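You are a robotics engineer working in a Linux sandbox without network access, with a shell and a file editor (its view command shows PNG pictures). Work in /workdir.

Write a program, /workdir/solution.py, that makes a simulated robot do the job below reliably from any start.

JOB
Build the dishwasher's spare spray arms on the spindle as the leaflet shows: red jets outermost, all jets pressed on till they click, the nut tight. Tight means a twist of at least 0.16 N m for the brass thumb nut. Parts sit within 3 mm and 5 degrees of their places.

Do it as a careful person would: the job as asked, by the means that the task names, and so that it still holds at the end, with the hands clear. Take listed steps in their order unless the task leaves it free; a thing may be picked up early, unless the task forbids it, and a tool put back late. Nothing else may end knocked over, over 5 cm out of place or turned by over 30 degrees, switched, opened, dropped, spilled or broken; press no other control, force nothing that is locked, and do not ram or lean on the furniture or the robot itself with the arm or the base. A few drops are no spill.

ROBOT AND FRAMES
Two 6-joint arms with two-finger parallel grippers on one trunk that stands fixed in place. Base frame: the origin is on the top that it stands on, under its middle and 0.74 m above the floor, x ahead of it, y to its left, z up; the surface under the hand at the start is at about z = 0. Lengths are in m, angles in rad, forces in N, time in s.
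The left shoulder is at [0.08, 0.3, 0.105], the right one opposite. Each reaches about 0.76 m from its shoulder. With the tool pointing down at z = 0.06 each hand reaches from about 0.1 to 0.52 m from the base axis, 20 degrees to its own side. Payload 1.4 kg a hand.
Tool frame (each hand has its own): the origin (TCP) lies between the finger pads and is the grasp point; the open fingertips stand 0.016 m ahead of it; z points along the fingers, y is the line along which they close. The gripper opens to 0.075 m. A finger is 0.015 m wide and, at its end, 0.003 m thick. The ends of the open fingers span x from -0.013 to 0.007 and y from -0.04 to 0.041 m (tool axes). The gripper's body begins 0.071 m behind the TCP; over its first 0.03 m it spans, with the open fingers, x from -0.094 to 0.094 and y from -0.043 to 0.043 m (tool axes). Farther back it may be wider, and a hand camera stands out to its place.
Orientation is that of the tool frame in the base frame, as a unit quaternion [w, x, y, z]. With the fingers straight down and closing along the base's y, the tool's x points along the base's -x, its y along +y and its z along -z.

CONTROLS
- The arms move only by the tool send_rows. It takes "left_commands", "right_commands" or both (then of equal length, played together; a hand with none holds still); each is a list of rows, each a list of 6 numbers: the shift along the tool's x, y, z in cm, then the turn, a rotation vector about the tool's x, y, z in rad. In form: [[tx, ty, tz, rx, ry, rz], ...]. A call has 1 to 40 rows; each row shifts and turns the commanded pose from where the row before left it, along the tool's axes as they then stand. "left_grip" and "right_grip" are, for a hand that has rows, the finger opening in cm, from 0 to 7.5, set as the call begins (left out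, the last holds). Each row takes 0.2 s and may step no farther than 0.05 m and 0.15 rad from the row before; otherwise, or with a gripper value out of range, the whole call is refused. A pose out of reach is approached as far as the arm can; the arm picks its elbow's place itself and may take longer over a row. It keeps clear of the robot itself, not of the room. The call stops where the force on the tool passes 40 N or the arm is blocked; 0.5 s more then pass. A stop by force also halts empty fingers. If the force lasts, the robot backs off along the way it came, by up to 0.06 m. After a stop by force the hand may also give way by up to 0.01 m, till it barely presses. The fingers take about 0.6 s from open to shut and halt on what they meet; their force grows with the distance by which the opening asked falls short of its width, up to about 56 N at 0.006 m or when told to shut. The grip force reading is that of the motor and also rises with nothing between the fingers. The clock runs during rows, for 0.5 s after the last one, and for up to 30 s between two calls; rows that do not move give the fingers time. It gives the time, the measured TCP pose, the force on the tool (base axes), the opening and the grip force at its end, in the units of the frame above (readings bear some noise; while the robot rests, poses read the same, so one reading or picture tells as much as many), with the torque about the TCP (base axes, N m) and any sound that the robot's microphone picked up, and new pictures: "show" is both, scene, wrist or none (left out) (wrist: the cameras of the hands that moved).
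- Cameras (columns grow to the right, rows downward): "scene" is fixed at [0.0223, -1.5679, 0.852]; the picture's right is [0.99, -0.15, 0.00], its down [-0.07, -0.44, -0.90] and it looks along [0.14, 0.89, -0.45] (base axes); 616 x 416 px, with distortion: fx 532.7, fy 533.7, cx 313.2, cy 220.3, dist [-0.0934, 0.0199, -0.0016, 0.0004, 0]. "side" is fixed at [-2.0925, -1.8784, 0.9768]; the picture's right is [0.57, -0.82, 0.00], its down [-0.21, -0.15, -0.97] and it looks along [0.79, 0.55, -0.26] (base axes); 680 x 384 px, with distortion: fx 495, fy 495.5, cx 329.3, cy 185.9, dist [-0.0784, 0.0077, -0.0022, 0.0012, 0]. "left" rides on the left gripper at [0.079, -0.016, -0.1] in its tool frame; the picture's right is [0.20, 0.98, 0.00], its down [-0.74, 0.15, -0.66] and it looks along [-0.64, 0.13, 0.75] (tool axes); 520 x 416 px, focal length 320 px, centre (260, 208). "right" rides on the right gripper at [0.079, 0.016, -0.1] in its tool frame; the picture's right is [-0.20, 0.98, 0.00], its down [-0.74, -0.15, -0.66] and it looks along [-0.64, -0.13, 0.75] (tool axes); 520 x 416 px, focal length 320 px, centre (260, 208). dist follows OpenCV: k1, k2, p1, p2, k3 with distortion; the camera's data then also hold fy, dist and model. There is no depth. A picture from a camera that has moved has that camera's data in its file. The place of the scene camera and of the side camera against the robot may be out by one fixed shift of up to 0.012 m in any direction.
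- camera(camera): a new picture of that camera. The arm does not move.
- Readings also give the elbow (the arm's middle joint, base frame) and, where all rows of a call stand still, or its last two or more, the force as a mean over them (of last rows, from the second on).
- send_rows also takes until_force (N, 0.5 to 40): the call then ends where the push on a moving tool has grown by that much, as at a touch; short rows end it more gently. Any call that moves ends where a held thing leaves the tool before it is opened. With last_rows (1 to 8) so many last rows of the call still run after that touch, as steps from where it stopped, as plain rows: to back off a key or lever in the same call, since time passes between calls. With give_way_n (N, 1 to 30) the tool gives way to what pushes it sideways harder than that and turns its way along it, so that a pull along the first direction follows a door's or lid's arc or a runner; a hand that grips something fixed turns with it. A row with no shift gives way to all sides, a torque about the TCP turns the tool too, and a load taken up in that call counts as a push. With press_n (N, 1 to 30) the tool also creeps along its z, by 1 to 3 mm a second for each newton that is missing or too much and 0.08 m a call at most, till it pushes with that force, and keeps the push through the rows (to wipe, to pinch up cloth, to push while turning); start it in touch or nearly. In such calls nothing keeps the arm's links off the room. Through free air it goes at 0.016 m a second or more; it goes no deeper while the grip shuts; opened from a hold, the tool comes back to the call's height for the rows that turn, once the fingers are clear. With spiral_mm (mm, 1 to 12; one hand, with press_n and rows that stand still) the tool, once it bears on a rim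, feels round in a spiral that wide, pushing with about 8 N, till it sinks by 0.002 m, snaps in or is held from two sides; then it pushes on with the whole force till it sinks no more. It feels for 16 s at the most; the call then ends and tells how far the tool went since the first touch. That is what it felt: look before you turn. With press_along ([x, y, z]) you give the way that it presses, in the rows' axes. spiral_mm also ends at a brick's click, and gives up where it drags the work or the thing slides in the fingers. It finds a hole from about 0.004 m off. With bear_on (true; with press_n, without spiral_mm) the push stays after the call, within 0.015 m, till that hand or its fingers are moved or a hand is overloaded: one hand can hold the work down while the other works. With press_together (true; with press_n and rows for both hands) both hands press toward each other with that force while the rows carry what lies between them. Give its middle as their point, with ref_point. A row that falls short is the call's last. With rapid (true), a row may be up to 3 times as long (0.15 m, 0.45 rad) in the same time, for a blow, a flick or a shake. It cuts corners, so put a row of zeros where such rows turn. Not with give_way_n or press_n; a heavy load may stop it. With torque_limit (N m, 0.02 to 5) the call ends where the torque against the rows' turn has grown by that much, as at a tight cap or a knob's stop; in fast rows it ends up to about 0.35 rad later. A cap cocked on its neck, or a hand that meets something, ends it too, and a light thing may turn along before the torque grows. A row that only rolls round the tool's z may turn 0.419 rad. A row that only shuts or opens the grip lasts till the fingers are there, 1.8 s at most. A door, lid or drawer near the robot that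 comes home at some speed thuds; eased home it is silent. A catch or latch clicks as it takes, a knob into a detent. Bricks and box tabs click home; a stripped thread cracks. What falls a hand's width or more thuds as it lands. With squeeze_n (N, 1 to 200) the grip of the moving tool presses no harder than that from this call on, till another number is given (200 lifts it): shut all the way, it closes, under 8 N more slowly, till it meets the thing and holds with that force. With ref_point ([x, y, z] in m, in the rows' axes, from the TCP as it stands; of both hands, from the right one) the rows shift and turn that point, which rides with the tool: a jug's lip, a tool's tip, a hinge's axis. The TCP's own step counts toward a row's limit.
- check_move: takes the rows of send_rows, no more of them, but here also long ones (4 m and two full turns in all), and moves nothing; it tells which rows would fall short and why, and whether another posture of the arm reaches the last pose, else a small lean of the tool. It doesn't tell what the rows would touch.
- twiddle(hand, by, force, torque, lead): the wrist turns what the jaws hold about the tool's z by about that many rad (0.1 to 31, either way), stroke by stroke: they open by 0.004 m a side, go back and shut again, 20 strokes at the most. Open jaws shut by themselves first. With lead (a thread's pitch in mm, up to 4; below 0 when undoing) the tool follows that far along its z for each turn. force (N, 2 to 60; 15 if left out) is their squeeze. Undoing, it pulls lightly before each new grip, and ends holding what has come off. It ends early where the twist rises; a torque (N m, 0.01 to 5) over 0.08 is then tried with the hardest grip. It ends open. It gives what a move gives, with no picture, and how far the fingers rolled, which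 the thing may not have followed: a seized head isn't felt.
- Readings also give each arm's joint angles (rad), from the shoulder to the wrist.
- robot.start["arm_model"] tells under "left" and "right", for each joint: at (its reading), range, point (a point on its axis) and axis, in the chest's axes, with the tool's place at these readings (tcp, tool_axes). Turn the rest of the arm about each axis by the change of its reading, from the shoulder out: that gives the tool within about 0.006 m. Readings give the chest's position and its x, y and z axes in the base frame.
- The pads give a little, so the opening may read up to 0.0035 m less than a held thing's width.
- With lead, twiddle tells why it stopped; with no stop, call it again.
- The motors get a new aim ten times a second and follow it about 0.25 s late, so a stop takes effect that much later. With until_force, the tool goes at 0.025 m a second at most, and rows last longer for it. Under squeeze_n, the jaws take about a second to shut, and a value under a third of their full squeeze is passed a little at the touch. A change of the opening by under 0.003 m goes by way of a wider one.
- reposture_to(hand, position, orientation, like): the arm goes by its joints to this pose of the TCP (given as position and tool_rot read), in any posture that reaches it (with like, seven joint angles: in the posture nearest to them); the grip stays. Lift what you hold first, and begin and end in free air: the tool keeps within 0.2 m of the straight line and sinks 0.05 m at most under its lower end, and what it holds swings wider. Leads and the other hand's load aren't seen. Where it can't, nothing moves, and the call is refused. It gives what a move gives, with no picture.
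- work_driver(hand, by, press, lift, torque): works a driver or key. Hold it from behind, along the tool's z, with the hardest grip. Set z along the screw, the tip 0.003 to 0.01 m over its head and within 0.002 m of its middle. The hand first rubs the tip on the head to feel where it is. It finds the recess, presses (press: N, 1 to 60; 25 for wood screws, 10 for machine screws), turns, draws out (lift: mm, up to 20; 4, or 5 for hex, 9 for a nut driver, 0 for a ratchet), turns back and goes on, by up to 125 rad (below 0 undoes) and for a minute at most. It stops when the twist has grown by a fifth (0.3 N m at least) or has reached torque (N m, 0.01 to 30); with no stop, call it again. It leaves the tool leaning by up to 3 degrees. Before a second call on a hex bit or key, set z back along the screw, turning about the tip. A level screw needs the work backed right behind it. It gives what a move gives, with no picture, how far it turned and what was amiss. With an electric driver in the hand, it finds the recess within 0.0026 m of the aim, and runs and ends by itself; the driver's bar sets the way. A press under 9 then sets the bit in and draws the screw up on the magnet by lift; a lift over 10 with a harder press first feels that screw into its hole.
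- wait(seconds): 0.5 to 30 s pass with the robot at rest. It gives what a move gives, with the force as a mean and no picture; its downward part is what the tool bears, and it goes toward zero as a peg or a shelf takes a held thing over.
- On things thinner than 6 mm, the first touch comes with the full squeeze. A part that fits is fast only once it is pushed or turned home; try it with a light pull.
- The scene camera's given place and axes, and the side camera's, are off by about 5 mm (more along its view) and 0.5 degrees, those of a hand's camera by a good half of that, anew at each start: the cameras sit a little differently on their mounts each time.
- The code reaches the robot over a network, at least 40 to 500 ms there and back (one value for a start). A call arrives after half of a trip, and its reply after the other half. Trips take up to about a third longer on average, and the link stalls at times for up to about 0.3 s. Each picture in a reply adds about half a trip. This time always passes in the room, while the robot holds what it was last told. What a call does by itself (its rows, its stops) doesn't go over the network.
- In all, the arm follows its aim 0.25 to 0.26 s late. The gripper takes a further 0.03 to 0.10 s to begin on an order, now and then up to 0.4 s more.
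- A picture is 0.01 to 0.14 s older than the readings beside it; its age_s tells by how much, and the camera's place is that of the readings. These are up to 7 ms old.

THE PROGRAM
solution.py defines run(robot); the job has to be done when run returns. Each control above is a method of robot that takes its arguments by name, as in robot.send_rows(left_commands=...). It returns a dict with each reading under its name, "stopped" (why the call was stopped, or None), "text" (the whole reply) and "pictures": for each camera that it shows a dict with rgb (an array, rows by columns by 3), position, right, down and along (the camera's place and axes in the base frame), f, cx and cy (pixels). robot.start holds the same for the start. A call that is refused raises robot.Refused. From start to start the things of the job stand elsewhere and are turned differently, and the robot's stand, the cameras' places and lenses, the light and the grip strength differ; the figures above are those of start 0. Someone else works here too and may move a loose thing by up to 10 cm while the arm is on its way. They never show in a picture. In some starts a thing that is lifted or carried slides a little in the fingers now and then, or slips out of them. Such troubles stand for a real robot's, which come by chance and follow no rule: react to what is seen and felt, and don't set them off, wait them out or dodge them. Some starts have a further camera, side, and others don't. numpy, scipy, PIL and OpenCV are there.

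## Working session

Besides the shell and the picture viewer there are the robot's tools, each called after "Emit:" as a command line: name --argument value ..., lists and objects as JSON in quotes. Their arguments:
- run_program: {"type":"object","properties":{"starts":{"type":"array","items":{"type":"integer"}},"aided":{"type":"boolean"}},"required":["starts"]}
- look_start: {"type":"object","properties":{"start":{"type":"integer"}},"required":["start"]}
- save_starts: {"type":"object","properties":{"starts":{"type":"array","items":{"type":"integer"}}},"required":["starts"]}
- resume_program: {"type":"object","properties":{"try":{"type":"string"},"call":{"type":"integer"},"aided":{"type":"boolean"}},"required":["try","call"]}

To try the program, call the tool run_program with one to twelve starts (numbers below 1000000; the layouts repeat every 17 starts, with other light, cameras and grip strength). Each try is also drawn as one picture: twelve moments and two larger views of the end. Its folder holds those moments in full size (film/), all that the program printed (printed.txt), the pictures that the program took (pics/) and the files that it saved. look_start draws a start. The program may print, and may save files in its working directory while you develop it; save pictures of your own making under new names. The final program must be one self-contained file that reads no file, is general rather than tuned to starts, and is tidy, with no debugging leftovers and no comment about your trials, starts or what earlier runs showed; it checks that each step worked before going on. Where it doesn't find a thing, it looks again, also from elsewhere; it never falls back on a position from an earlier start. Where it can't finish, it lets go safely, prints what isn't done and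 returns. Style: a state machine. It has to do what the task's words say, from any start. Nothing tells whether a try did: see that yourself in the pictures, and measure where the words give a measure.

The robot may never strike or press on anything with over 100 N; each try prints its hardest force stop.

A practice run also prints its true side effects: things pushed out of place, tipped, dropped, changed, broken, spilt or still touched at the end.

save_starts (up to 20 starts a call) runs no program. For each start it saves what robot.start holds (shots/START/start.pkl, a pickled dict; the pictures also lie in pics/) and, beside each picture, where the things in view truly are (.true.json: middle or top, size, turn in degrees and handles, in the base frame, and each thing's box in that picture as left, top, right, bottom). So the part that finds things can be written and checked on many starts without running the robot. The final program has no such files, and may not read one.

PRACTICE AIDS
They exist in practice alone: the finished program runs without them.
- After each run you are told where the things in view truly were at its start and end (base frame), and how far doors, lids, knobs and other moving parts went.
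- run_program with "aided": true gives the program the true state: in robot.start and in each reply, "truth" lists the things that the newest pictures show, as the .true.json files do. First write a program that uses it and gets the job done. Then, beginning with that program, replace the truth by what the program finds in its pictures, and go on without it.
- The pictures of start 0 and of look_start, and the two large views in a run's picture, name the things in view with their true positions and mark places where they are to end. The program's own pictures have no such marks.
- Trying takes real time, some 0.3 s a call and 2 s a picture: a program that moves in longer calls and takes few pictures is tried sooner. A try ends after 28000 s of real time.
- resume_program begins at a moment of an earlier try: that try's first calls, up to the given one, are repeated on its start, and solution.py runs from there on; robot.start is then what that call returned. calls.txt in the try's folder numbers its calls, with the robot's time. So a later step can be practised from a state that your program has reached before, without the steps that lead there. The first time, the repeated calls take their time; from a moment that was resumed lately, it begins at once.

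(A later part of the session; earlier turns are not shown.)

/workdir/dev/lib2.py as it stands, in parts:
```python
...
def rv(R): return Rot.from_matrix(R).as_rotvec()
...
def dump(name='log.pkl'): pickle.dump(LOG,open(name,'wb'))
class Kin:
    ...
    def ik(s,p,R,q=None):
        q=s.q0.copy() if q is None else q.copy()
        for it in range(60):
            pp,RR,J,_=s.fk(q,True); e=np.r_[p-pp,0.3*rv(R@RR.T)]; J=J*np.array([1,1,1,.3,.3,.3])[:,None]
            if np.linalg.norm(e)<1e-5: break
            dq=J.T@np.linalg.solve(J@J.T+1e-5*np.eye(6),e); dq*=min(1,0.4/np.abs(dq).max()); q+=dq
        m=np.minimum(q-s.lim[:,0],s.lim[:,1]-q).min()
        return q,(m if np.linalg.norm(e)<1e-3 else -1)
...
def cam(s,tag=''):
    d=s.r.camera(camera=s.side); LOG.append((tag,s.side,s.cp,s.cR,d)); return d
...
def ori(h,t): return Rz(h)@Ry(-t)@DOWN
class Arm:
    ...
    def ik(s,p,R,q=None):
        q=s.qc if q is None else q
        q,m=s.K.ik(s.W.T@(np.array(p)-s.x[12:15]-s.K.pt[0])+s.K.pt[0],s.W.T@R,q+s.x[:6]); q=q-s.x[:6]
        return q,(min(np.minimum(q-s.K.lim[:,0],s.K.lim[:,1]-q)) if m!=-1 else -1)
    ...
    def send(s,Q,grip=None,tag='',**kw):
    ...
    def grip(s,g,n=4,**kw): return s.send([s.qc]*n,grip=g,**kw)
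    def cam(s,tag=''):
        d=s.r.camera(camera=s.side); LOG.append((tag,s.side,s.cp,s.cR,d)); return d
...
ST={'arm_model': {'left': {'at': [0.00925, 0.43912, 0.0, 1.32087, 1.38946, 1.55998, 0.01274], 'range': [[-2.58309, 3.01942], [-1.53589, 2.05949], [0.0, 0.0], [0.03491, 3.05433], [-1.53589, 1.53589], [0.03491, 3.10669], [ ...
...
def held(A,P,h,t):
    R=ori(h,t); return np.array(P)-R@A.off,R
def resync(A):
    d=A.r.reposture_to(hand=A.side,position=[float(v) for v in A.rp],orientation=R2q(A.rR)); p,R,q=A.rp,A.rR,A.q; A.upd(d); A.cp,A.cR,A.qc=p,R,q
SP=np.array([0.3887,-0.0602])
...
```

Emit:
resume_program --try "runs/018_start9" --call 218 --aided true

```text
start 9: the program ran to its end; ended at 556 s after 55 calls; force stops 0; side effects: none; picture: runs/019_start9/film.png
truly, at the start (base frame, m): slide ring middle [0.454, 0.255, 0.008], turned 77.0 degrees; wide wash arm middle [0.14, 0.075, 0.013], turned -96.0 degrees; spacer bush middle [0.503, -0.366, 0.011], turned 35.0 degrees; thin rinse arm middle [0.508, -0.31, 0.013], turned -177.0 degrees; brass thumb nut middle [0.297, -0.047, 0.011], turned -104.0 degrees; wash jet middle [0.317, 0.088, 0.011], turned -45.0 degrees; wash jet middle [0.505, 0.083, 0.011], turned 117.0 degrees; wash jet middle [0.527, 0.22, 0.01], turned 12.0 degrees; wash jet middle [0.507, -0.084, 0.011], turned -112.0 degrees; drive jet middle [0.382, 0.014, 0.011], turned 24.0 degrees; drive jet middle [0.5, -0.126, 0.011], turned 40.0 degrees; rinse jet middle [0.367, -0.237, 0.011], turned 134.0 degrees; rinse jet middle [0.34, -0.171, 0.011], turned -174.0 degrees; rinse jet middle [0.231, -0.303, 0.011], turned 158.0 degrees; rinse jet middle [0.169, -0.264, 0.008], turned -123.0 degrees;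 push pin middle [0.409, 0.385, 0.024], turned -90.0 degrees
truly, at the end (base frame, m): wide wash arm middle [0.389, -0.06, 0.051], turned -91.0 degrees; spacer bush middle [0.389, -0.06, 0.072], turned 72.0 degrees; thin rinse arm middle [0.389, -0.06, 0.09], turned 180.0 degrees; brass thumb nut middle [0.389, -0.06, 0.113], turned 10.0 degrees; wash jet middle [0.39, -0.005, 0.064], turned -46.0 degrees; wash jet middle [0.505, 0.083, 0.011], turned 117.0 degrees; wash jet middle [0.511, 0.222, 0.011], turned 16.0 degrees; wash jet middle [0.507, -0.084, 0.011], turned -112.0 degrees; drive jet middle [0.382, 0.014, 0.011], turned 24.0 degrees; drive jet middle [0.5, -0.126, 0.011], turned 40.0 degrees; rinse jet middle [0.367, -0.237, 0.011], turned 134.0 degrees; rinse jet middle [0.34, -0.171, 0.011], turned -174.0 degrees; rinse jet middle [0.231, -0.303, 0.011], turned 158.0 degrees; rinse jet middle [0.169, -0.264, 0.008], turned -123.0 degrees; push pin middle [0.309, 0.385, 0.024], turned -90.0 degrees; push pin middle [0.259, 0.385, 0.024], turned -90.0 degrees
214] lag [ -2.  22. -28.  18.  -8. -19.] F [-6.8 -3.5 -3.9] T [-0.01 -0.07 -0.09] w 0.0439 stop None 
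      nut at [ -0.4   0.7 127.8] heading lag [ 0.017 -0.032 -0.016]
shut r t=527.0 p [386.5117 -62.8752 148.9225] lag [ -3.  21. -25.  15.  -8. -12.] F [-6.5 -3.1 -4.7] T [ 0.03 -0.05 -0.06] w 0.0 stop None 
turn r t=530.8 p [383.4037 -59.3281 142.157 ] lag [  2.  22. -33.  20.  14.  18.] F [-5.8 -4.3 -2.9] T [ 0.08 -0.02  0.09] w 0.0 stop None 
      nut at [ -1.4   1.2 121.5] heading lag [ 0.031 -0.019  0.021]
    truth [([0.389, -0.06, 0.051], -91.0, 0), ([0.389, -0.06, 0.09], 180.0, 0), ([0.389, -0.06, 0.113], 10.0, 0)] 
open r t=534.0 p [383.8003 -60.0589 153.2439] lag [  4.  29. -34.  21.  13.  12.] F [-4.  -3.9 -2.7] T [ 0.03 -0.04  0.03] w 0.0435 stop None 
    truth [([0.389, -0.06, 0.051], -91.0, 0), ([0.389, -0.06, 0.09], 180.0, 0), ([0.389, -0.06, 0.113], 10.0, 0)] 
back r t=537.3 p [386.5225 -64.7422 149.7791] lag [ -0.  24. -40.  23.  -7. -10.] F [-5.9 -3.8 -4.4] T [-0.01 -0.11 -0.05] w 0.0435 stop None 
      nut at [ -0.6  -0.8 129.1] heading lag [ 0.014 -0.03  -0.01 ]
shut r t=539.5 p [386.1816 -64.0887 149.8773] lag [  0.  24. -40.  22.  -0.  -2.] F [-5.4 -3.1 -3.2] T [ 0.02 -0.09 -0.03] w 0.0 stop None 
turn r t=543.2 p [383.4537 -60.0207 141.7493] lag [  3.  26. -55.  37.  16.  23.] F [-3.1 -3.7 -3.7] T [0.09 0.02 0.07] w 0.0 stop None 
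      nut at [ -1.4   0.5 121. ] heading lag [ 0.03  -0.017  0.024]
    truth [([0.389, -0.06, 0.051], -91.0, 0), ([0.389, -0.06, 0.09], 180.0, 0), ([0.389, -0.06, 0.113], 10.0, 0)] 
open r t=546.2 p [383.7214 -59.9829 152.0937] lag [  4.  24. -30.  17.  14.  11.] F [-5.8 -4.4 -2.5] T [ 0.06 -0.07  0.07] w 0.0434 stop None 
    truth [([0.389, -0.06, 0.051], -91.0, 0), ([0.389, -0.06, 0.09], 180.0, 0), ([0.389, -0.06, 0.113], 10.0, 0)] 
back r t=549.5 p [386.4136 -64.8116 150.074 ] lag [  0.  23. -37.  20.  -6. -17.] F [-5.4 -3.7 -3.9] T [ 0.01 -0.08 -0.07] w 0.0434 stop None 
      nut at [ -0.7  -0.9 129.4] heading lag [ 0.016 -0.027 -0.017]
shut r t=551.6 p [386.0593 -64.0203 150.1697] lag [  0.  23. -36.  19.  -1.  -7.] F [-5.6 -2.6 -4.4] T [ 0.01 -0.05 -0.08] w 0.0004 stop None 
turn r t=555.4 p [383.6832 -60.3041 144.7527] lag [  4.  22. -36.  21.  16.  21.] F [-6.4 -4.1 -4.9] T [ 0.09 -0.02  0.07] w 0.0004 stop None 
      nut at [ -1.1   0.3 124. ] heading lag [ 0.031 -0.017  0.022]
    truth [([0.389, -0.06, 0.051], -91.0, 0), ([0.389, -0.06, 0.09], 180.0, 0), ([0.389, -0.06, 0.113], 10.0, 0)]
```

```bash
cd /workdir && cut -c1-190 runs/019_start9/printed.txt | head -50
```

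```text
    [-1.   0.5 -3.3]
    [-0.2  0.5 -1.1]
settle 1 err [-0.2  0.5 -1.1] [-0.   0.1  0.2] bias [  1. -17.  -7.  -3.  -2.  -1.] t 471.5
down r t=473.1 p [387.4968 -64.2165 133.5697] lag [  2. -24.  17. -25.  -2.  -0.] F [7.5 4.7 4.8] T [-0.08  0.05 -0.01] w 0.0307 stop None 
      nut at [ -0.4  -0.7 112.8]
    truth [([0.389, -0.06, 0.051], -91.0, 0), ([0.389, -0.06, 0.09], 180.0, 0), ([0.388, -0.057, 0.119], -102.0, 1)] 
down r t=474.8 p [387.1495 -64.0254 133.321 ] lag [  1. -15.  27. -33.  -2.  -0.] F [6.8 4.6 6.3] T [-0.07  0.03  0.04] w 0.0307 stop None 
      nut at [ -0.5  -0.3 112.6]
    truth [([0.389, -0.06, 0.051], -91.0, 0), ([0.389, -0.06, 0.09], 180.0, 0), ([0.388, -0.057, 0.119], -102.0, 0)] 
down r t=476.5 p [386.471  -63.2997 132.9127] lag [ -0.   0.  26. -32.  -2.  -0.] F [5.1 3.4 8.1] T [-0.03  0.01  0.02] w 0.0307 stop None 
      nut at [ -1.    0.6 112.2]
    truth [([0.389, -0.06, 0.051], -91.0, 0), ([0.389, -0.06, 0.09], 180.0, 0), ([0.388, -0.057, 0.119], -102.0, 1)] 
down r t=478.1 p [386.2506 -63.1313 132.4667] lag [ -0.   9.  35. -39.  -2.   0.] F [4.6 3.3 9.2] T [-0.04  0.    0.01] w 0.0307 stop None 
      nut at [ -1.    0.9 111.8]
    truth [([0.389, -0.06, 0.051], -91.0, 0), ([0.389, -0.06, 0.09], 180.0, 0), ([0.388, -0.057, 0.119], -102.0, 2)] 
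turn r t=482.3 p [384.1306 -60.4324 127.8198] lag [ -3.  25. -12.   3.  -6.  33.] F [-4.8 -2.6 -0.1] T [-0.59 -0.03  0.14] w 0.0307 stop None 
      nut at [ -0.2  -0.2 107.2] heading lag [ 0.011 -0.038  0.038]
    truth [([0.389, -0.06, 0.051], -91.0, 0), ([0.389, -0.06, 0.09], 180.0, 0), ([0.389, -0.06, 0.114], -179.0, 0)] 
open r t=485.5 p [385.5976 -59.7038 132.2865] lag [ -1.   7. -27.  18.  -5.  13.] F [-3.8 -2.2 -3.1] T [-0.02 -0.07  0.04] w 0.0437 stop None 
    truth [([0.389, -0.06, 0.051], -91.0, 0), ([0.389, -0.06, 0.09], 180.0, 0), ([0.389, -0.06, 0.114], 179.0, 0)] 
back r t=488.8 p [386.4203 -60.8174 131.6554] lag [ -7.   3. -23.  16. -10. -17.] F [-3.6 -1.8 -4.5] T [ 0.   -0.07 -0.09] w 0.0437 stop None 
      nut at [ -0.9   2.9 110.9] heading lag [ 0.006 -0.021 -0.008]
shut r t=490.7 p [389.7037 -61.9057 132.1461] lag [ -3.   3. -22.  21. -13.  -5.] F [-4.5 -1.4  0.3] T [-0.02 -0.17 -0.04] w 0.0302 stop None 
turn r t=494.5 p [388.6371 -61.3367 131.0174] lag [  2.  19. -31.  32.  -8.  32.] F [-2.8 -2.7  0.7] T [-0.35  0.02  0.09] w 0.0302 stop None 
      nut at [  4.4  -1.1 110.4] heading lag [ 0.011 -0.043  0.03 ]
    truth [([0.389, -0.06, 0.051], -91.0, 0), ([0.389, -0.06, 0.09], 180.0, 0), ([0.389, -0.06, 0.114], 101.0, 0)] 
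open r t=497.5 p [385.7966 -61.1006 136.0812] lag [ -0.   8. -26.  16.  -9.  12.] F [-4.2 -3.3 -4.4] T [-0.05 -0.07  0.07] w 0.044 stop None 
    truth [([0.389, -0.06, 0.051], -91.0, 0), ([0.389, -0.06, 0.09], 180.0, 0), ([0.389, -0.06, 0.114], 100.0, 0)] 
back r t=500.8 p [387.6903 -62.07   135.4841] lag [ -3.   5. -25.  19.  -8. -19.] F [-5.3 -2.5 -3.1] T [-0.03 -0.07 -0.04] w 0.044 stop None 
      nut at [  0.4   1.7 114.8] heading lag [ 0.01  -0.022 -0.015]
shut r t=502.7 p [389.3637 -62.4872 135.6814] lag [ -1.   5. -24.  21.  -9.  -8.] F [-6.6 -3.9 -0.3] T [-0.04 -0.07 -0.04] w 0.0298 stop None 
turn r t=506.5 p [387.8405 -60.509  135.0935] lag [  1.  19. -27.  27.  -6.  23.] F [-4.4 -4.2 -0.6] T [ 0.01 -0.04  0.11] w 0.0298 stop None 
      nut at [  3.5  -0.3 114.5] heading lag [ 0.015 -0.04   0.023]
    truth [([0.389, -0.06, 0.051], -91.0, 0), ([0.389, -0.06, 0.09], 180.0, 0), ([0.389, -0.06, 0.113], 10.0, 0)] 
open r t=509.5 p [386.3749 -61.7476 140.4018] lag [  2.   9. -27.  16.  -4.  12.] F [-4.3 -3.2 -2.9] T [ 0.   -0.08  0.08] w 0.0441 stop None 
    truth [([0.389, -0.06, 0.051], -91.0, 0), ([0.389, -0.06, 0.09], 180.0, 0), ([0.389, -0.06, 0.113], 10.0, 0)] 
back r t=513.0 p [388.2508 -62.7954 139.6013] lag [ -2.   5. -24.  18. -10. -16.] F [-2.4 -0.5 -1.7] T [ 0.02 -0.03 -0.02] w 0.0441 stop None 
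      nut at [  1.    1.  118.9] heading lag [ 0.008 -0.023 -0.014]
shut r t=515.0 p [388.7582 -63.1235 139.7242] lag [ -1.   7. -26.  20.  -9. -10.] F [-1.8  0.4 -1.2] T [ 0.   -0.05 -0.03] w 0.0 stop None 
turn r t=518.8 p [384.4442 -60.1079 138.5645] lag [  3.  19. -30.  19.  10.  21.] F [-5.3 -4.1 -3.7] T [ 0.08 -0.03  0.08] w 0.0 stop None 
      nut at [ -0.3   0.4 117.9] heading lag [ 0.026 -0.021  0.022]
    truth [([0.389, -0.06, 0.051], -91.0, 0), ([0.389, -0.06, 0.09], 180.0, 0), ([0.389, -0.06, 0.113], 10.0, 0)] 
open r t=521.8 p [383.8089 -60.126  149.6322] lag [  3.  27. -32.  19.  12.  15.] F [0.3 0.3 1. ] T [0.   0.05 0.04] w 0.0439 stop None 
    truth [([0.389, -0.06, 0.051], -91.0, 0), ([0.389, -0.06, 0.09], 180.0, 0), ([0.389, -0.06, 0.113], 10.0, 0)] 
back r t=525.0 p [386.6188 -63.2695 148.4214] lag [ -2.  22. -28.  18.  -8. -19.] F [-6.8 -3.5 -3.9] T [-0.01 -0.07 -0.09] w 0.0439 stop None 
      nut at [ -0.4   0.7 127.8] heading lag [ 0.017 -0.032 -0.016]
shut r t=527.0 p [386.5117 -62.8752 148.9225] lag [ -3.  21. -25.  15.  -8. -12.] F [-6.5 -3.1 -4.7] T [ 0.03 -0.05 -0.06] w 0.0 stop None 
turn r t=530.8 p [383.4037 -59.3281 142.157 ] lag [  2.  22. -33.  20.  14.  18.] F [-5.8 -4.3 -2.9] T [ 0.08 -0.02  0.09] w 0.0 stop None 
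      nut at [ -1.4   1.2 121.5] heading lag [ 0.031 -0.019  0.021]
    truth [([0.389, -0.06, 0.051], -91.0, 0), ([0.389, -0.06, 0.09], 180.0, 0), ([0.389, -0.06, 0.113], 10.0, 0)] 
```

```bash
cd /workdir && sed -n 1,16p runs/019_start9/calls.txt; tail -60 runs/019_start9/calls.txt | head -22; cat dev/lib2.py > solution.py; cat >> solution.py <<'E'
def tr(A,name):
    c=A.cam('t'); print('    truth',[(t['centre'],t['yaw'],t['tilt']) for t in c['truth'] if t['name'] in name],c.get('heard') or '')
def turn(A,P,h0,h1,t,step=0.1,**kw):
    n=int(np.ceil(abs(h1-h0)/step)); Q=[]; q=A.qc
    for h in np.linspace(h0,h1,n+1)[1:]:
        q,m=A.ik(*held(A,P,h,t),q); Q.append(q)
    d=A.send(Q+[Q[-1]],**kw); at=A.p+A.R@A.off; print('      nut at',np.round(1000*(at-[*SP,0]),1),'heading lag',np.round(rv(A.R@ori(h1,t).T),3)); return at
def heading(A): return np.arctan2(-A.R[0,1],A.R[1,1])
def run(robot):
    R=Arm(robot,'right',9,ST); A=R; A.off=np.array([0.0017,0,0.021])
    names=['brass thumb nut','thin rinse arm','wide wash arm']; h0,h1,t=1.45,-0.25,0.25
    try:
        resync(R); A.grip(4.6); z=0.1065; corr=np.zeros(3); h=-0.1
        for k in range(26):
            P=np.array([*SP,z]); at=turn(A,P+corr,h,h0,t,step=0.14); corr+=0.6*(P-at)
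            A.grip(0,5,squeeze_n=12,tag='shut'); a=heading(A)
            turn(A,P,h0,h1,t,step=0.1,tag='turn',torque_limit=0.12); tr(A,names); h=heading(A); z-=0.00125*(a-h)/6.283
            if A.d['stopped']: print(A.d['text']); break
            A.grip(4.6,3)
    finally: dump()
E
```

```text
1 1.3 s send_rows
2 4.0 s send_rows
3 6.8 s send_rows
4 9.4 s send_rows
5 11.9 s send_rows
6 14.4 s send_rows
7 16.9 s send_rows
8 19.4 s send_rows
9 19.6 s camera
10 21.8 s send_rows
11 22.0 s camera
12 23.1 s send_rows
13 25.2 s send_rows
14 27.2 s send_rows
15 30.0 s send_rows
16 32.5 s send_rows
214 450.4 s send_rows
215 454.5 s send_rows
216 458.4 s send_rows
217 462.4 s send_rows
218 462.6 s camera
219 463.6 s reposture_to
220 467.5 s send_rows
221 471.5 s send_rows
222 473.1 s send_rows
223 473.3 s camera
224 474.8 s send_rows
225 475.1 s camera
226 476.5 s send_rows
227 476.7 s camera
228 478.1 s send_rows
229 478.4 s camera
230 482.3 s send_rows
231 482.6 s camera
232 483.7 s send_rows
233 485.5 s send_rows
234 485.7 s camera
235 488.8 s send_rows
```

```bash
cd /workdir; ls; ls dev runs; wc -l dev/*.py solution.py
```

```text
dev
pics
runs
shots
solution.py
start0
dev:
cal.pkl
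cal1.py
cal2.py
cal3.py
lib0.py
lib1.py
lib2.py
mont.py
views.py

runs:
002_start1
003_start9
004_start9
005_start9
006_start9
007_start16
007_start4
007_start9
008_start16
008_start9
009_start16
009_start9
010_start9
011_start9
012_start9
013_start9
014_start4
014_start9
015_start9
016_start9
017_start9
018_start9
019_start9
   40 dev/cal1.py
   52 dev/cal2.py
   43 dev/cal3.py
   80 dev/lib0.py
  139 dev/lib1.py
  172 dev/lib2.py
   15 dev/mont.py
   29 dev/views.py
  192 solution.py
  762 total
```

```bash
cd /workdir; cat solution.py
```

```text
import numpy as np, pickle, time
from scipy.spatial.transform import Rotation as Rot
def q2R(q): return Rot.from_quat([q[1],q[2],q[3],q[0]]).as_matrix()
def R2q(R):
    q=Rot.from_matrix(R).as_quat(); return [float(q[3]),float(q[0]),float(q[1]),float(q[2])]
DOWN=np.diag([-1.,1.,-1.])
def Rz(a): return Rot.from_rotvec([0,0,a]).as_matrix()
def Ry(a): return Rot.from_rotvec([0,a,0]).as_matrix()
def Rx(a): return Rot.from_rotvec([a,0,0]).as_matrix()
def rv(R): return Rot.from_matrix(R).as_rotvec()
LOG=[]
class Hand:
    def __init__(s,robot,side):
        s.r=robot; s.side=side; s.upd(robot.start); s.cp=s.p.copy(); s.cR=s.R.copy()
    def upd(s,d):
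        s.d=d; s.p=np.array(d[s.side+'_position']); s.R=q2R(d[s.side+'_tool_rot']); s.q=np.array(d[s.side+'_joint angles'])
        s.F=np.array(d[s.side+'_contact_force']); s.w=d[s.side+'_width']
    def rows(s,p,R,step=0.04,astep=0.12):
        n=int(max(1,np.ceil(np.linalg.norm(p-s.cp)/step),np.ceil(np.linalg.norm(rv(s.cR.T@R))/astep)))
        w=rv(s.cR.T@R)/n; dp=(p-s.cp)/n; out=[]; Rc=s.cR.copy()
        for i in range(n):
            out.append([float(x) for x in list(100*Rc.T@dp)+list(w)]); Rc=Rc@Rot.from_rotvec(w).as_matrix()
        return out
    def go(s,p,R=None,grip=None,step=0.04,hold=0,tag='',**kw):
        p=np.array(p,float); R=s.cR if R is None else R
        rows=s.rows(p,R,step)+[[0]*6]*hold
        a={s.side+'_commands':rows}
        if grip is not None: a[s.side+'_grip']=grip
        d=s.r.send_rows(**a,**kw); s.upd(d); s.cp=p; s.cR=R
        print(f"{tag} {s.side} t={d['clock']} cmd {np.round(p,4)} err mm {np.round(1000*(s.p-p),1)} rot deg {np.round(np.degrees(rv(s.R@R.T)),2)} F {s.F} T {d[s.side+'_wrist_torque']} w {s.w} stop {d['stopped']} q {s.q}")
        LOG.append((tag,s.side,p,R,d))
        return d
def dump(name='log.pkl'): pickle.dump(LOG,open(name,'wb'))
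class Kin:
    def __init__(s,model,chest):
        idx=[0,1,3,4,5,6]; s.idx=idx
        s.q0=np.array(model['at'])[idx]; s.lim=np.array(model['range'])[idx]
        s.pt=np.array(model['point'])[idx]+chest; s.ax=np.array(model['axis'],float)[idx]; s.ax/=np.linalg.norm(s.ax,axis=1)[:,None]
        s.p0=np.array(model['tcp'])+chest; U,_,V=np.linalg.svd(np.array(model['tool_axes']).T); s.R0=U@V
    def fk(s,q,jac=False):
        R=np.eye(3); t=np.zeros(3); A=[];P=[]
        Rs=Rot.from_rotvec(s.ax*(q-s.q0)[:,None]).as_matrix()
        for i in range(6):
            A.append(R@s.ax[i]); P.append(R@s.pt[i]+t)
            t=t+R@(s.pt[i]-Rs[i]@s.pt[i]); R=R@Rs[i]
        p=R@s.p0+t; Rt=R@s.R0
        if not jac: return p,Rt
        A=np.array(A);P=np.array(P)
        return p,Rt,np.vstack([np.cross(A,p-P).T,A.T]),P
    def ik(s,p,R,q=None):
        q=s.q0.copy() if q is None else q.copy()
        for it in range(60):
            pp,RR,J,_=s.fk(q,True); e=np.r_[p-pp,0.3*rv(R@RR.T)]; J=J*np.array([1,1,1,.3,.3,.3])[:,None]
            if np.linalg.norm(e)<1e-5: break
            dq=J.T@np.linalg.solve(J@J.T+1e-5*np.eye(6),e); dq*=min(1,0.4/np.abs(dq).max()); q+=dq
        m=np.minimum(q-s.lim[:,0],s.lim[:,1]-q).min()
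        return q,(m if np.linalg.norm(e)<1e-3 else -1)
def kin(start,side): return Kin(start['arm_model'][side],np.array(start['chest position']))
def repo(s,p,R,tag=''):
    p=np.array(p,float)
    try: d=s.r.reposture_to(hand=s.side,position=[float(x) for x in p],orientation=R2q(R))
    except s.r.Refused as e:
        print('refused',p,e); return None
    s.upd(d); s.cp=p; s.cR=R
    print(f"{tag} repo {s.side} t={d['clock']} cmd {np.round(p,4)} err mm {np.round(1000*(s.p-p),1)} rot deg {np.round(np.degrees(rv(s.R@R.T)),2)} F {s.F} stop {d['stopped']} q {s.q}")
    LOG.append((tag,s.side,p,R,d)); return d
Hand.repo=repo
def cam(s,tag=''):
    d=s.r.camera(camera=s.side); LOG.append((tag,s.side,s.cp,s.cR,d)); return d
Hand.cam=cam
def camtool(start,side):
    pic=start['pictures'][side]; R=q2R(start[side+'_tool_rot']); p=np.array(start[side+'_position'])
    Rc=np.array([pic['right'],pic['down'],pic['along']]).T
    return R.T@(np.array(pic["position"])-p), R.T@Rc
def aim(start,side,target,dist,elev,az,pix=(260,90)):
    """tool pose so that target is seen at pixel pix from dist, elevation elev (rad), tool heading az"""
    c,Rc=camtool(start,side); ray=Rc@np.array([(pix[0]-260)/320,(pix[1]-208)/320,1.]); ray/=np.linalg.norm(ray)
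    a0=np.arctan2(-ray[0],ray[2]); tilt=(np.pi/2-elev)-a0
    R=Rz(az)@Ry(-tilt)@DOWN
    return np.array(target)-R@(c+dist*ray),R

CAL={(9, 'left'):np.array([-0.002261, 0.013811, -0.002902, -0.018125, -0.00994, 0.011523, -0.000836, -1e-06, -0.002231, -0.006722, -0.000633, -0.0007, -0.00376, 0.000864, -0.003281, 0.007221, -0.017815, 0.002265, 0.004673, 0.000623, 0.000109, 0.000996, 0.001913, 0.001118]),(9, 'right'):np.array([-0.005801, -0.00676, -0.004965, -0.049242, -0.018266, -0.0834, 0.00483, 0.000206, -0.002931, 0.006065, -0.00165, -0.002237, -0.013612, 0.002787, -0.001141, -0.016741, -0.003616, -0.005798, 0.003276, -0.000578, 0.000277, 0.001074, 0.002537, 0.00112]),(16, 'left'):np.array([0.002314, 0.005083, -0.019466, 0.150887, 0.027035, -0.020496, 0.003169, -0.001608, -0.003702, -0.012772, -0.002591, -0.001335, 0.03168, -0.006874, -0.016533, 0.014168, -0.005027, -0.002316, 0.003775, 0.001959, 0.000663, 0.001112, 0.001635, -0.000144]),(16, 'right'):np.array([0.001853, 0.013205, 0.001388, -0.004296, 0.012258, -0.009114, 0.002436, -0.000989, -0.003804, -0.000525, 0.000988, 0.001184, 0.000436, 0.001924, -0.00254, -0.004136, -0.015442, 0.001851, 0.003556, 0.000443, 0.00045, 0.000158, 0.001495, 0.001109]),(4, 'left'):np.array([-0.00135, 0.019803, -0.008226, 0.039158, -0.008879, 0.014012, 0.006859, 0.000474, -0.010411, 0.000524, -0.000221, -0.000781, 0.008312, 0.000434, -0.006996, 0.003347, -0.017608, 0.001352, 0.002193, 0.00215, 0.001301, 0.001921, 0.00152, 0.000996]),(4, 'right'):np.array([-0.002374, 0.025154, 0.007224, 0.035106, -0.000866, -0.022096, 0.005526, -0.000644, -0.004108, -0.007578, 0.002118, 0.001869, 0.010737, 0.00211, -0.00398, -0.009438, -0.033818, -0.002393, 0.001628, -0.000123, 0.000186, 0.00065, 0.003086, 0.001567])}

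np.set_printoptions(precision=4,suppress=True,linewidth=220)
B=np.array([6,18,-10,16,11,11])*1e-3
DITH=[2.2,-2.2,2.2,-1.9,1.6,-1.4,1.2,-1,.8,-.6,.4,0,0]
def ori(h,t): return Rz(h)@Ry(-t)@DOWN
class Arm:
    def __init__(s,robot,side,no,st=None):
        s.r=robot; s.side=side; st=st or robot.start; s.K=kin(st,side); s.x=CAL[no,side]; s.W=Rot.from_rotvec(s.x[15:18]).as_matrix()
        s.qc=None; s.upd(robot.start); s.sync(); s.sh=s.K.pt[0]
    def sync(s): s.cp=s.rp.copy(); s.cR=s.rR.copy(); s.qc=s.q.copy()
    def upd(s,d):
        k=s.side+'_'; s.d=d; s.rp=np.array(d[k+'position']); s.rR=q2R(d[k+'tool_rot'])
        s.q=s.K.ik(s.rp,s.rR,np.array(d[k+'joint angles'])[s.K.idx])[0]; s.F=np.array(d[k+'contact_force']); s.T=np.array(d[k+'wrist_torque']); s.w=d[k+'width']
        s.p,s.R=s.true(s.q-(0 if s.qc is None else s.x[18:]*np.tanh((s.qc-s.q)/0.005)))
    def true(s,q):
        p,R=s.K.fk(q+s.x[:6]); return s.W@(p-s.K.pt[0])+s.K.pt[0]+s.x[12:15],s.W@R
    def ik(s,p,R,q=None):
        q=s.qc if q is None else q
        q,m=s.K.ik(s.W.T@(np.array(p)-s.x[12:15]-s.K.pt[0])+s.K.pt[0],s.W.T@R,q+s.x[:6]); q=q-s.x[:6]
        return q,(min(np.minimum(q-s.K.lim[:,0],s.K.lim[:,1]-q)) if m!=-1 else -1)
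    def az(s,p): return np.arctan2(p[1]-s.sh[1],p[0]-s.sh[0])
    def send(s,Q,grip=None,tag='',**kw):
        Q=list(Q)
        while Q:
            rows=[]; cp,cR=s.cp,s.cR
            for q in Q[:40]:
                q=np.clip(q,s.K.lim[:,0]+.003,s.K.lim[:,1]-.003); p,R=s.K.fk(q); rows.append([float(v) for v in np.r_[100*cR.T@(p-cp),rv(cR.T@R)]]); cp,cR=p,R
            a={s.side+'_commands':rows}; Q=Q[40:]
            if grip is not None: a[s.side+'_grip']=float(grip)
            d=s.r.send_rows(**a,**kw); s.cp,s.cR,s.qc=cp,cR,q; s.upd(d)
            odd=d['stopped'] or 'commanded pose is now' in d['text'] or any('reach' in k for k in d)
            if odd: s.sync(); Q=[]
        s.note(tag,d); return d
    def note(s,tag,d):
        keep=[k for k in d if not any(k.endswith(e) for e in ('position','tool_rot','contact_force','wrist_torque','_width','gripper_force','angles','elbow','clock','text','pictures','axes','stopped','taken','truth','z of','pan, tilt','mean force'))]
        if tag:
            print(f"{tag} {s.side[0]} t={d['clock']} p {1000*s.p} lag {np.round(1000*(s.qc-s.q))} F {s.F} T {s.T} w {s.w} stop {d['stopped']}",{k:d[k] for k in keep} or '')
        LOG.append((tag,s.side,s.cp,s.cR,d))
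    def line(s,p,R=None,step=0.03,astep=0.12):
        p0,R0=s.true(s.qc); R=R0 if R is None else R; w=rv(R@R0.T); p=np.array(p,float)
        n=int(max(1,np.ceil(np.linalg.norm(p-p0)/step),np.ceil(np.linalg.norm(w)/astep))); Q=[]; q=s.qc
        for i in range(1,n+1):
            q,m=s.ik(p0+(p-p0)*i/n,Rot.from_rotvec(w*i/n).as_matrix()@R0,q); Q.append(q)
            if m<0.01: print('margin',m,p0+(p-p0)*i/n)
        return Q
    def go(s,p,R=None,dith=False,step=0.03,**kw):
        Q=s.line(p,R,step)
        if dith: Q+=[Q[-1]+a*B for a in DITH]
        return s.send(Q,**kw)
    def slide(s,p,R=None,step=0.002,amp=1.0,**kw):
        Q=s.line(p,R,step); Q=[q+amp*B*(-1)**i for i,q in enumerate(Q)]+[Q[-1]+a*B*(-1)**len(Q) for a in (.9*amp,-.8*amp,.5*amp,0)]
        return s.send(Q,**kw)
    def grip(s,g,n=4,**kw): return s.send([s.qc]*n,grip=g,**kw)
    def cam(s,tag=''):
        d=s.r.camera(camera=s.side); LOG.append((tag,s.side,s.cp,s.cR,d)); return d
    def look(s,target,dist,elev,az,pix=(260,90)):
        p,R=aim(s.r.start,s.side,target,dist,elev,az,pix); return s.go(p,R)

ST={'arm_model': {'left': {'at': [0.00925, 0.43912, 0.0, 1.32087, 1.38946, 1.55998, 0.01274], 'range': [[-2.58309, 3.01942], [-1.53589, 2.05949], [0.0, 0.0], [0.03491, 3.05433], [-1.53589, 1.53589], [0.03491, 3.10669], [-2.05949, 2.05949]], 'point': [[0.06, 0.3, -0.0409], [0.08, 0.2998, 0.0], [0.08, 0.2998, 0.0], [0.1922, 0.2987, 0.239], [0.4441, 0.2964, 0.2518], [0.4831, 0.2961, 0.1775], [0.4433, 0.2961, 0.1425]], 'axis': [[0.0, 0.0, -1.0], [0.0093, 1.0, 0.0], [0.0, 0.0, 0.0], [0.0093, 1.0, 0.0], [0.0093, 1.0, 0.0], [0.9999, -0.0093, -0.0079], [0.008, 0.0108, 0.9999]], 'slides': [False, False, False, False, False, False, False], 'tcp': [0.3982, 0.2945, 0.0119], 'tool_axes': [[-1.0, -0.0035, 0.008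], [-0.0036, 0.9999, -0.0108], [-0.008, -0.0108, -0.9999]]}, 'right': {'at': [0.00838, 0.4482, 0.0, 1.28334, 1.42489, 1.5619, 0.01414], 'range': [[-2.58309, 3.01942], [-1.53589, 2.05949], [0.0, 0.0], [0.03491, 3.05433], [-1.53589, 1.53589], [0.03491, 3.10669], [-2.05949, 2.05949]], 'point': [[0.06, -0.3, -0.0409], [0.08, -0.2998, 0.0], [0.08, -0.2998, 0.0], [0.1944, -0.2989, 0.238], [0.4458, -0.2968, 0.258], [0.4842, -0.2965, 0.1834], [0.4442, -0.2965, 0.1487]], 'axis': [[0.0, 0.0, 1.0], [-0.0083, 1.0, 0.0], [0.0, 0.0, 0.0], [-0.0083, 1.0, 0.0], [-0.0083, 1.0, 0.0], [-0.9999, -0.0083, 0.0149], [-0.015, 0.0088, -0.9999]], 'slides': [False, False, False, False, False, False, False], 'tcp': [0.3983, -0.2951, 0.0183], 'tool_axes': [[-0.9999, 0.0058, 0.015], [0.0059, 0.9999, 0.0087], [-0.015, 0.0088, -0.9999]]}}, 'chest position': [-0.0001, -0.0, 0.1048], 'left_tool_rot': [-0.004, -0.002, 1.0, -0.005], 'right_tool_rot': [-0.008, 0.003, 1.0, 0.005], 'left_position': [0.398, 0.2948, 0.117], 'right_position': [0.3983, -0.2952, 0.123], 'pictures': {'left': {'position': [0.3211, 0.2782, 0.2179], 'right': [-0.2056, 0.9786, -0.0097], 'down': [0.743, 0.1625, 0.6493], 'along': [0.6369, 0.1262, -0.7605], 'f': 319.7, 'cx': 260.0, 'cy': 208.0, 'age_s': 0.023}, 'right': {'position': [0.3212, -0.2772, 0.2248], 'right': [0.2096, 0.9778, 0.0051], 'down': [0.7469, -0.1635, 0.6445], 'along': [0.631, -0.1312, -0.7646], 'f': 319.7, 'cx': 260.0, 'cy': 208.0, 'age_s': 0.021}}}

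G=np.array([0,0,0.014])
def gpose(xy,z,h,t,clear=0.0015):
    R=ori(h,t); return np.array([xy[0],xy[1],z+clear+0.007*abs(np.sin(t))+0.002*np.cos(t)])-R@G,R
BT=np.array([9,24,-18,14,10,10])*1e-3
def settle(s,p,R,tol=0.0006,ztol=0.0015,n=3,tag='settle',N=14,**kw):
    qd,_=s.ik(p,R); bias=getattr(s,'bias',np.zeros(6))
    for k in range(n):
        Q=s.line(*s.true(qd+bias),step=0.004 if np.linalg.norm(s.p-p)<0.04 else 0.02)[:-1]; Q+=[qd+bias]*N
        amp=np.r_[np.full(len(Q)-N,1.3),np.linspace(1.6,0.6,N)]
        s.send([q+a*BT*(-1)**i for i,(q,a) in enumerate(zip(Q,amp))]+[qd+bias]*2,**kw); e=s.p-p
        bias=bias+0.8*(qd-s.q); print('   ',np.round(1000*e,1))
        if np.hypot(*e[:2])<tol and abs(e[2])<ztol: break
    s.bias=bias; print(tag,k,'err',np.round(1000*e,1),np.round(np.degrees(rv(s.R@R.T)),1),'bias',np.round(1000*bias),'t',s.d['clock'])
Arm.settle=settle
def pick(A,xy,z,dia,h,t,clear=0.0015,sq=200):
    p,R=gpose(xy,z,h,t,clear); A.bias=np.zeros(6)
    A.go(p+[0,0,0.04],R,grip=min(7.5,100*dia+1.6)); A.settle(p+[0,0,0.006],R,tol=0.0015,ztol=0.003); A.settle(p,R,tol=0.001); A.cam('pre')
    A.grip(0,6,tag='grip',squeeze_n=sq); A.cam('grip'); off=A.R.T@(np.array([xy[0],xy[1],z])-A.p); off[1]=0; A.off=off; A.up=A.R.T@[0,0,1]
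    A.go(A.p+[0,0,0.03],R,tag='lift'); print('off',off)
def held(A,P,h,t):
    R=ori(h,t); return np.array(P)-R@A.off,R
def resync(A):
    d=A.r.reposture_to(hand=A.side,position=[float(v) for v in A.rp],orientation=R2q(A.rR)); p,R,q=A.rp,A.rR,A.q; A.upd(d); A.cp,A.cR,A.qc=p,R,q
SP=np.array([0.3887,-0.0602])
def thread(A,h,t,zseat,dia,drop=0.002):
    A.bias=np.zeros(6); p,R=held(A,[*SP,0.124],h,t); A.go([A.p[0],A.p[1],p[2]+0.005]); A.go(p+[0,0,0.005],R); A.settle(p,R); A.cam('hover')
    for z in (0.113,0.103,0.093):
        p,R=held(A,[*SP,z],h,t); A.settle(p,R,n=2,tol=0.0007,ztol=0.002); A.note('z',A.d)
    A.cam('on'); p,R=held(A,[*SP,zseat+drop],h,t); A.settle(p,R,n=2,tol=0.001,ztol=0.002); A.note('seat',A.d); A.cam('seat')
    A.grip(100*dia+1.2,tag='open'); A.go([A.p[0],A.p[1],0.14],R,tag='up'); A.cam('after')
def tr(A,name):
    c=A.cam('t'); print('    truth',[(t['centre'],t['yaw'],t['tilt']) for t in c['truth'] if t['name'] in name],c.get('heard') or '')
def turn(A,P,h0,h1,t,step=0.1,**kw):
    n=int(np.ceil(abs(h1-h0)/step)); Q=[]; q=A.qc
    for h in np.linspace(h0,h1,n+1)[1:]:
        q,m=A.ik(*held(A,P,h,t),q); Q.append(q)
    d=A.send(Q+[Q[-1]],**kw); at=A.p+A.R@A.off; print('      nut at',np.round(1000*(at-[*SP,0]),1),'heading lag',np.round(rv(A.R@ori(h1,t).T),3)); return at
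def heading(A): return np.arctan2(-A.R[0,1],A.R[1,1])
def run(robot):
    R=Arm(robot,'right',9,ST); A=R; A.off=np.array([0.0017,0,0.021])
    names=['brass thumb nut','thin rinse arm','wide wash arm']; h0,h1,t=1.45,-0.25,0.25
    try:
        resync(R); A.grip(4.6); z=0.1065; corr=np.zeros(3); h=-0.1
        for k in range(26):
            P=np.array([*SP,z]); at=turn(A,P+corr,h,h0,t,step=0.14); corr+=0.6*(P-at)
            A.grip(0,5,squeeze_n=12,tag='shut'); a=heading(A)
            turn(A,P,h0,h1,t,step=0.1,tag='turn',torque_limit=0.12); tr(A,names); h=heading(A); z-=0.00125*(a-h)/6.283
            if A.d['stopped']: print(A.d['text']); break
            A.grip(4.6,3)
    finally: dump()
```

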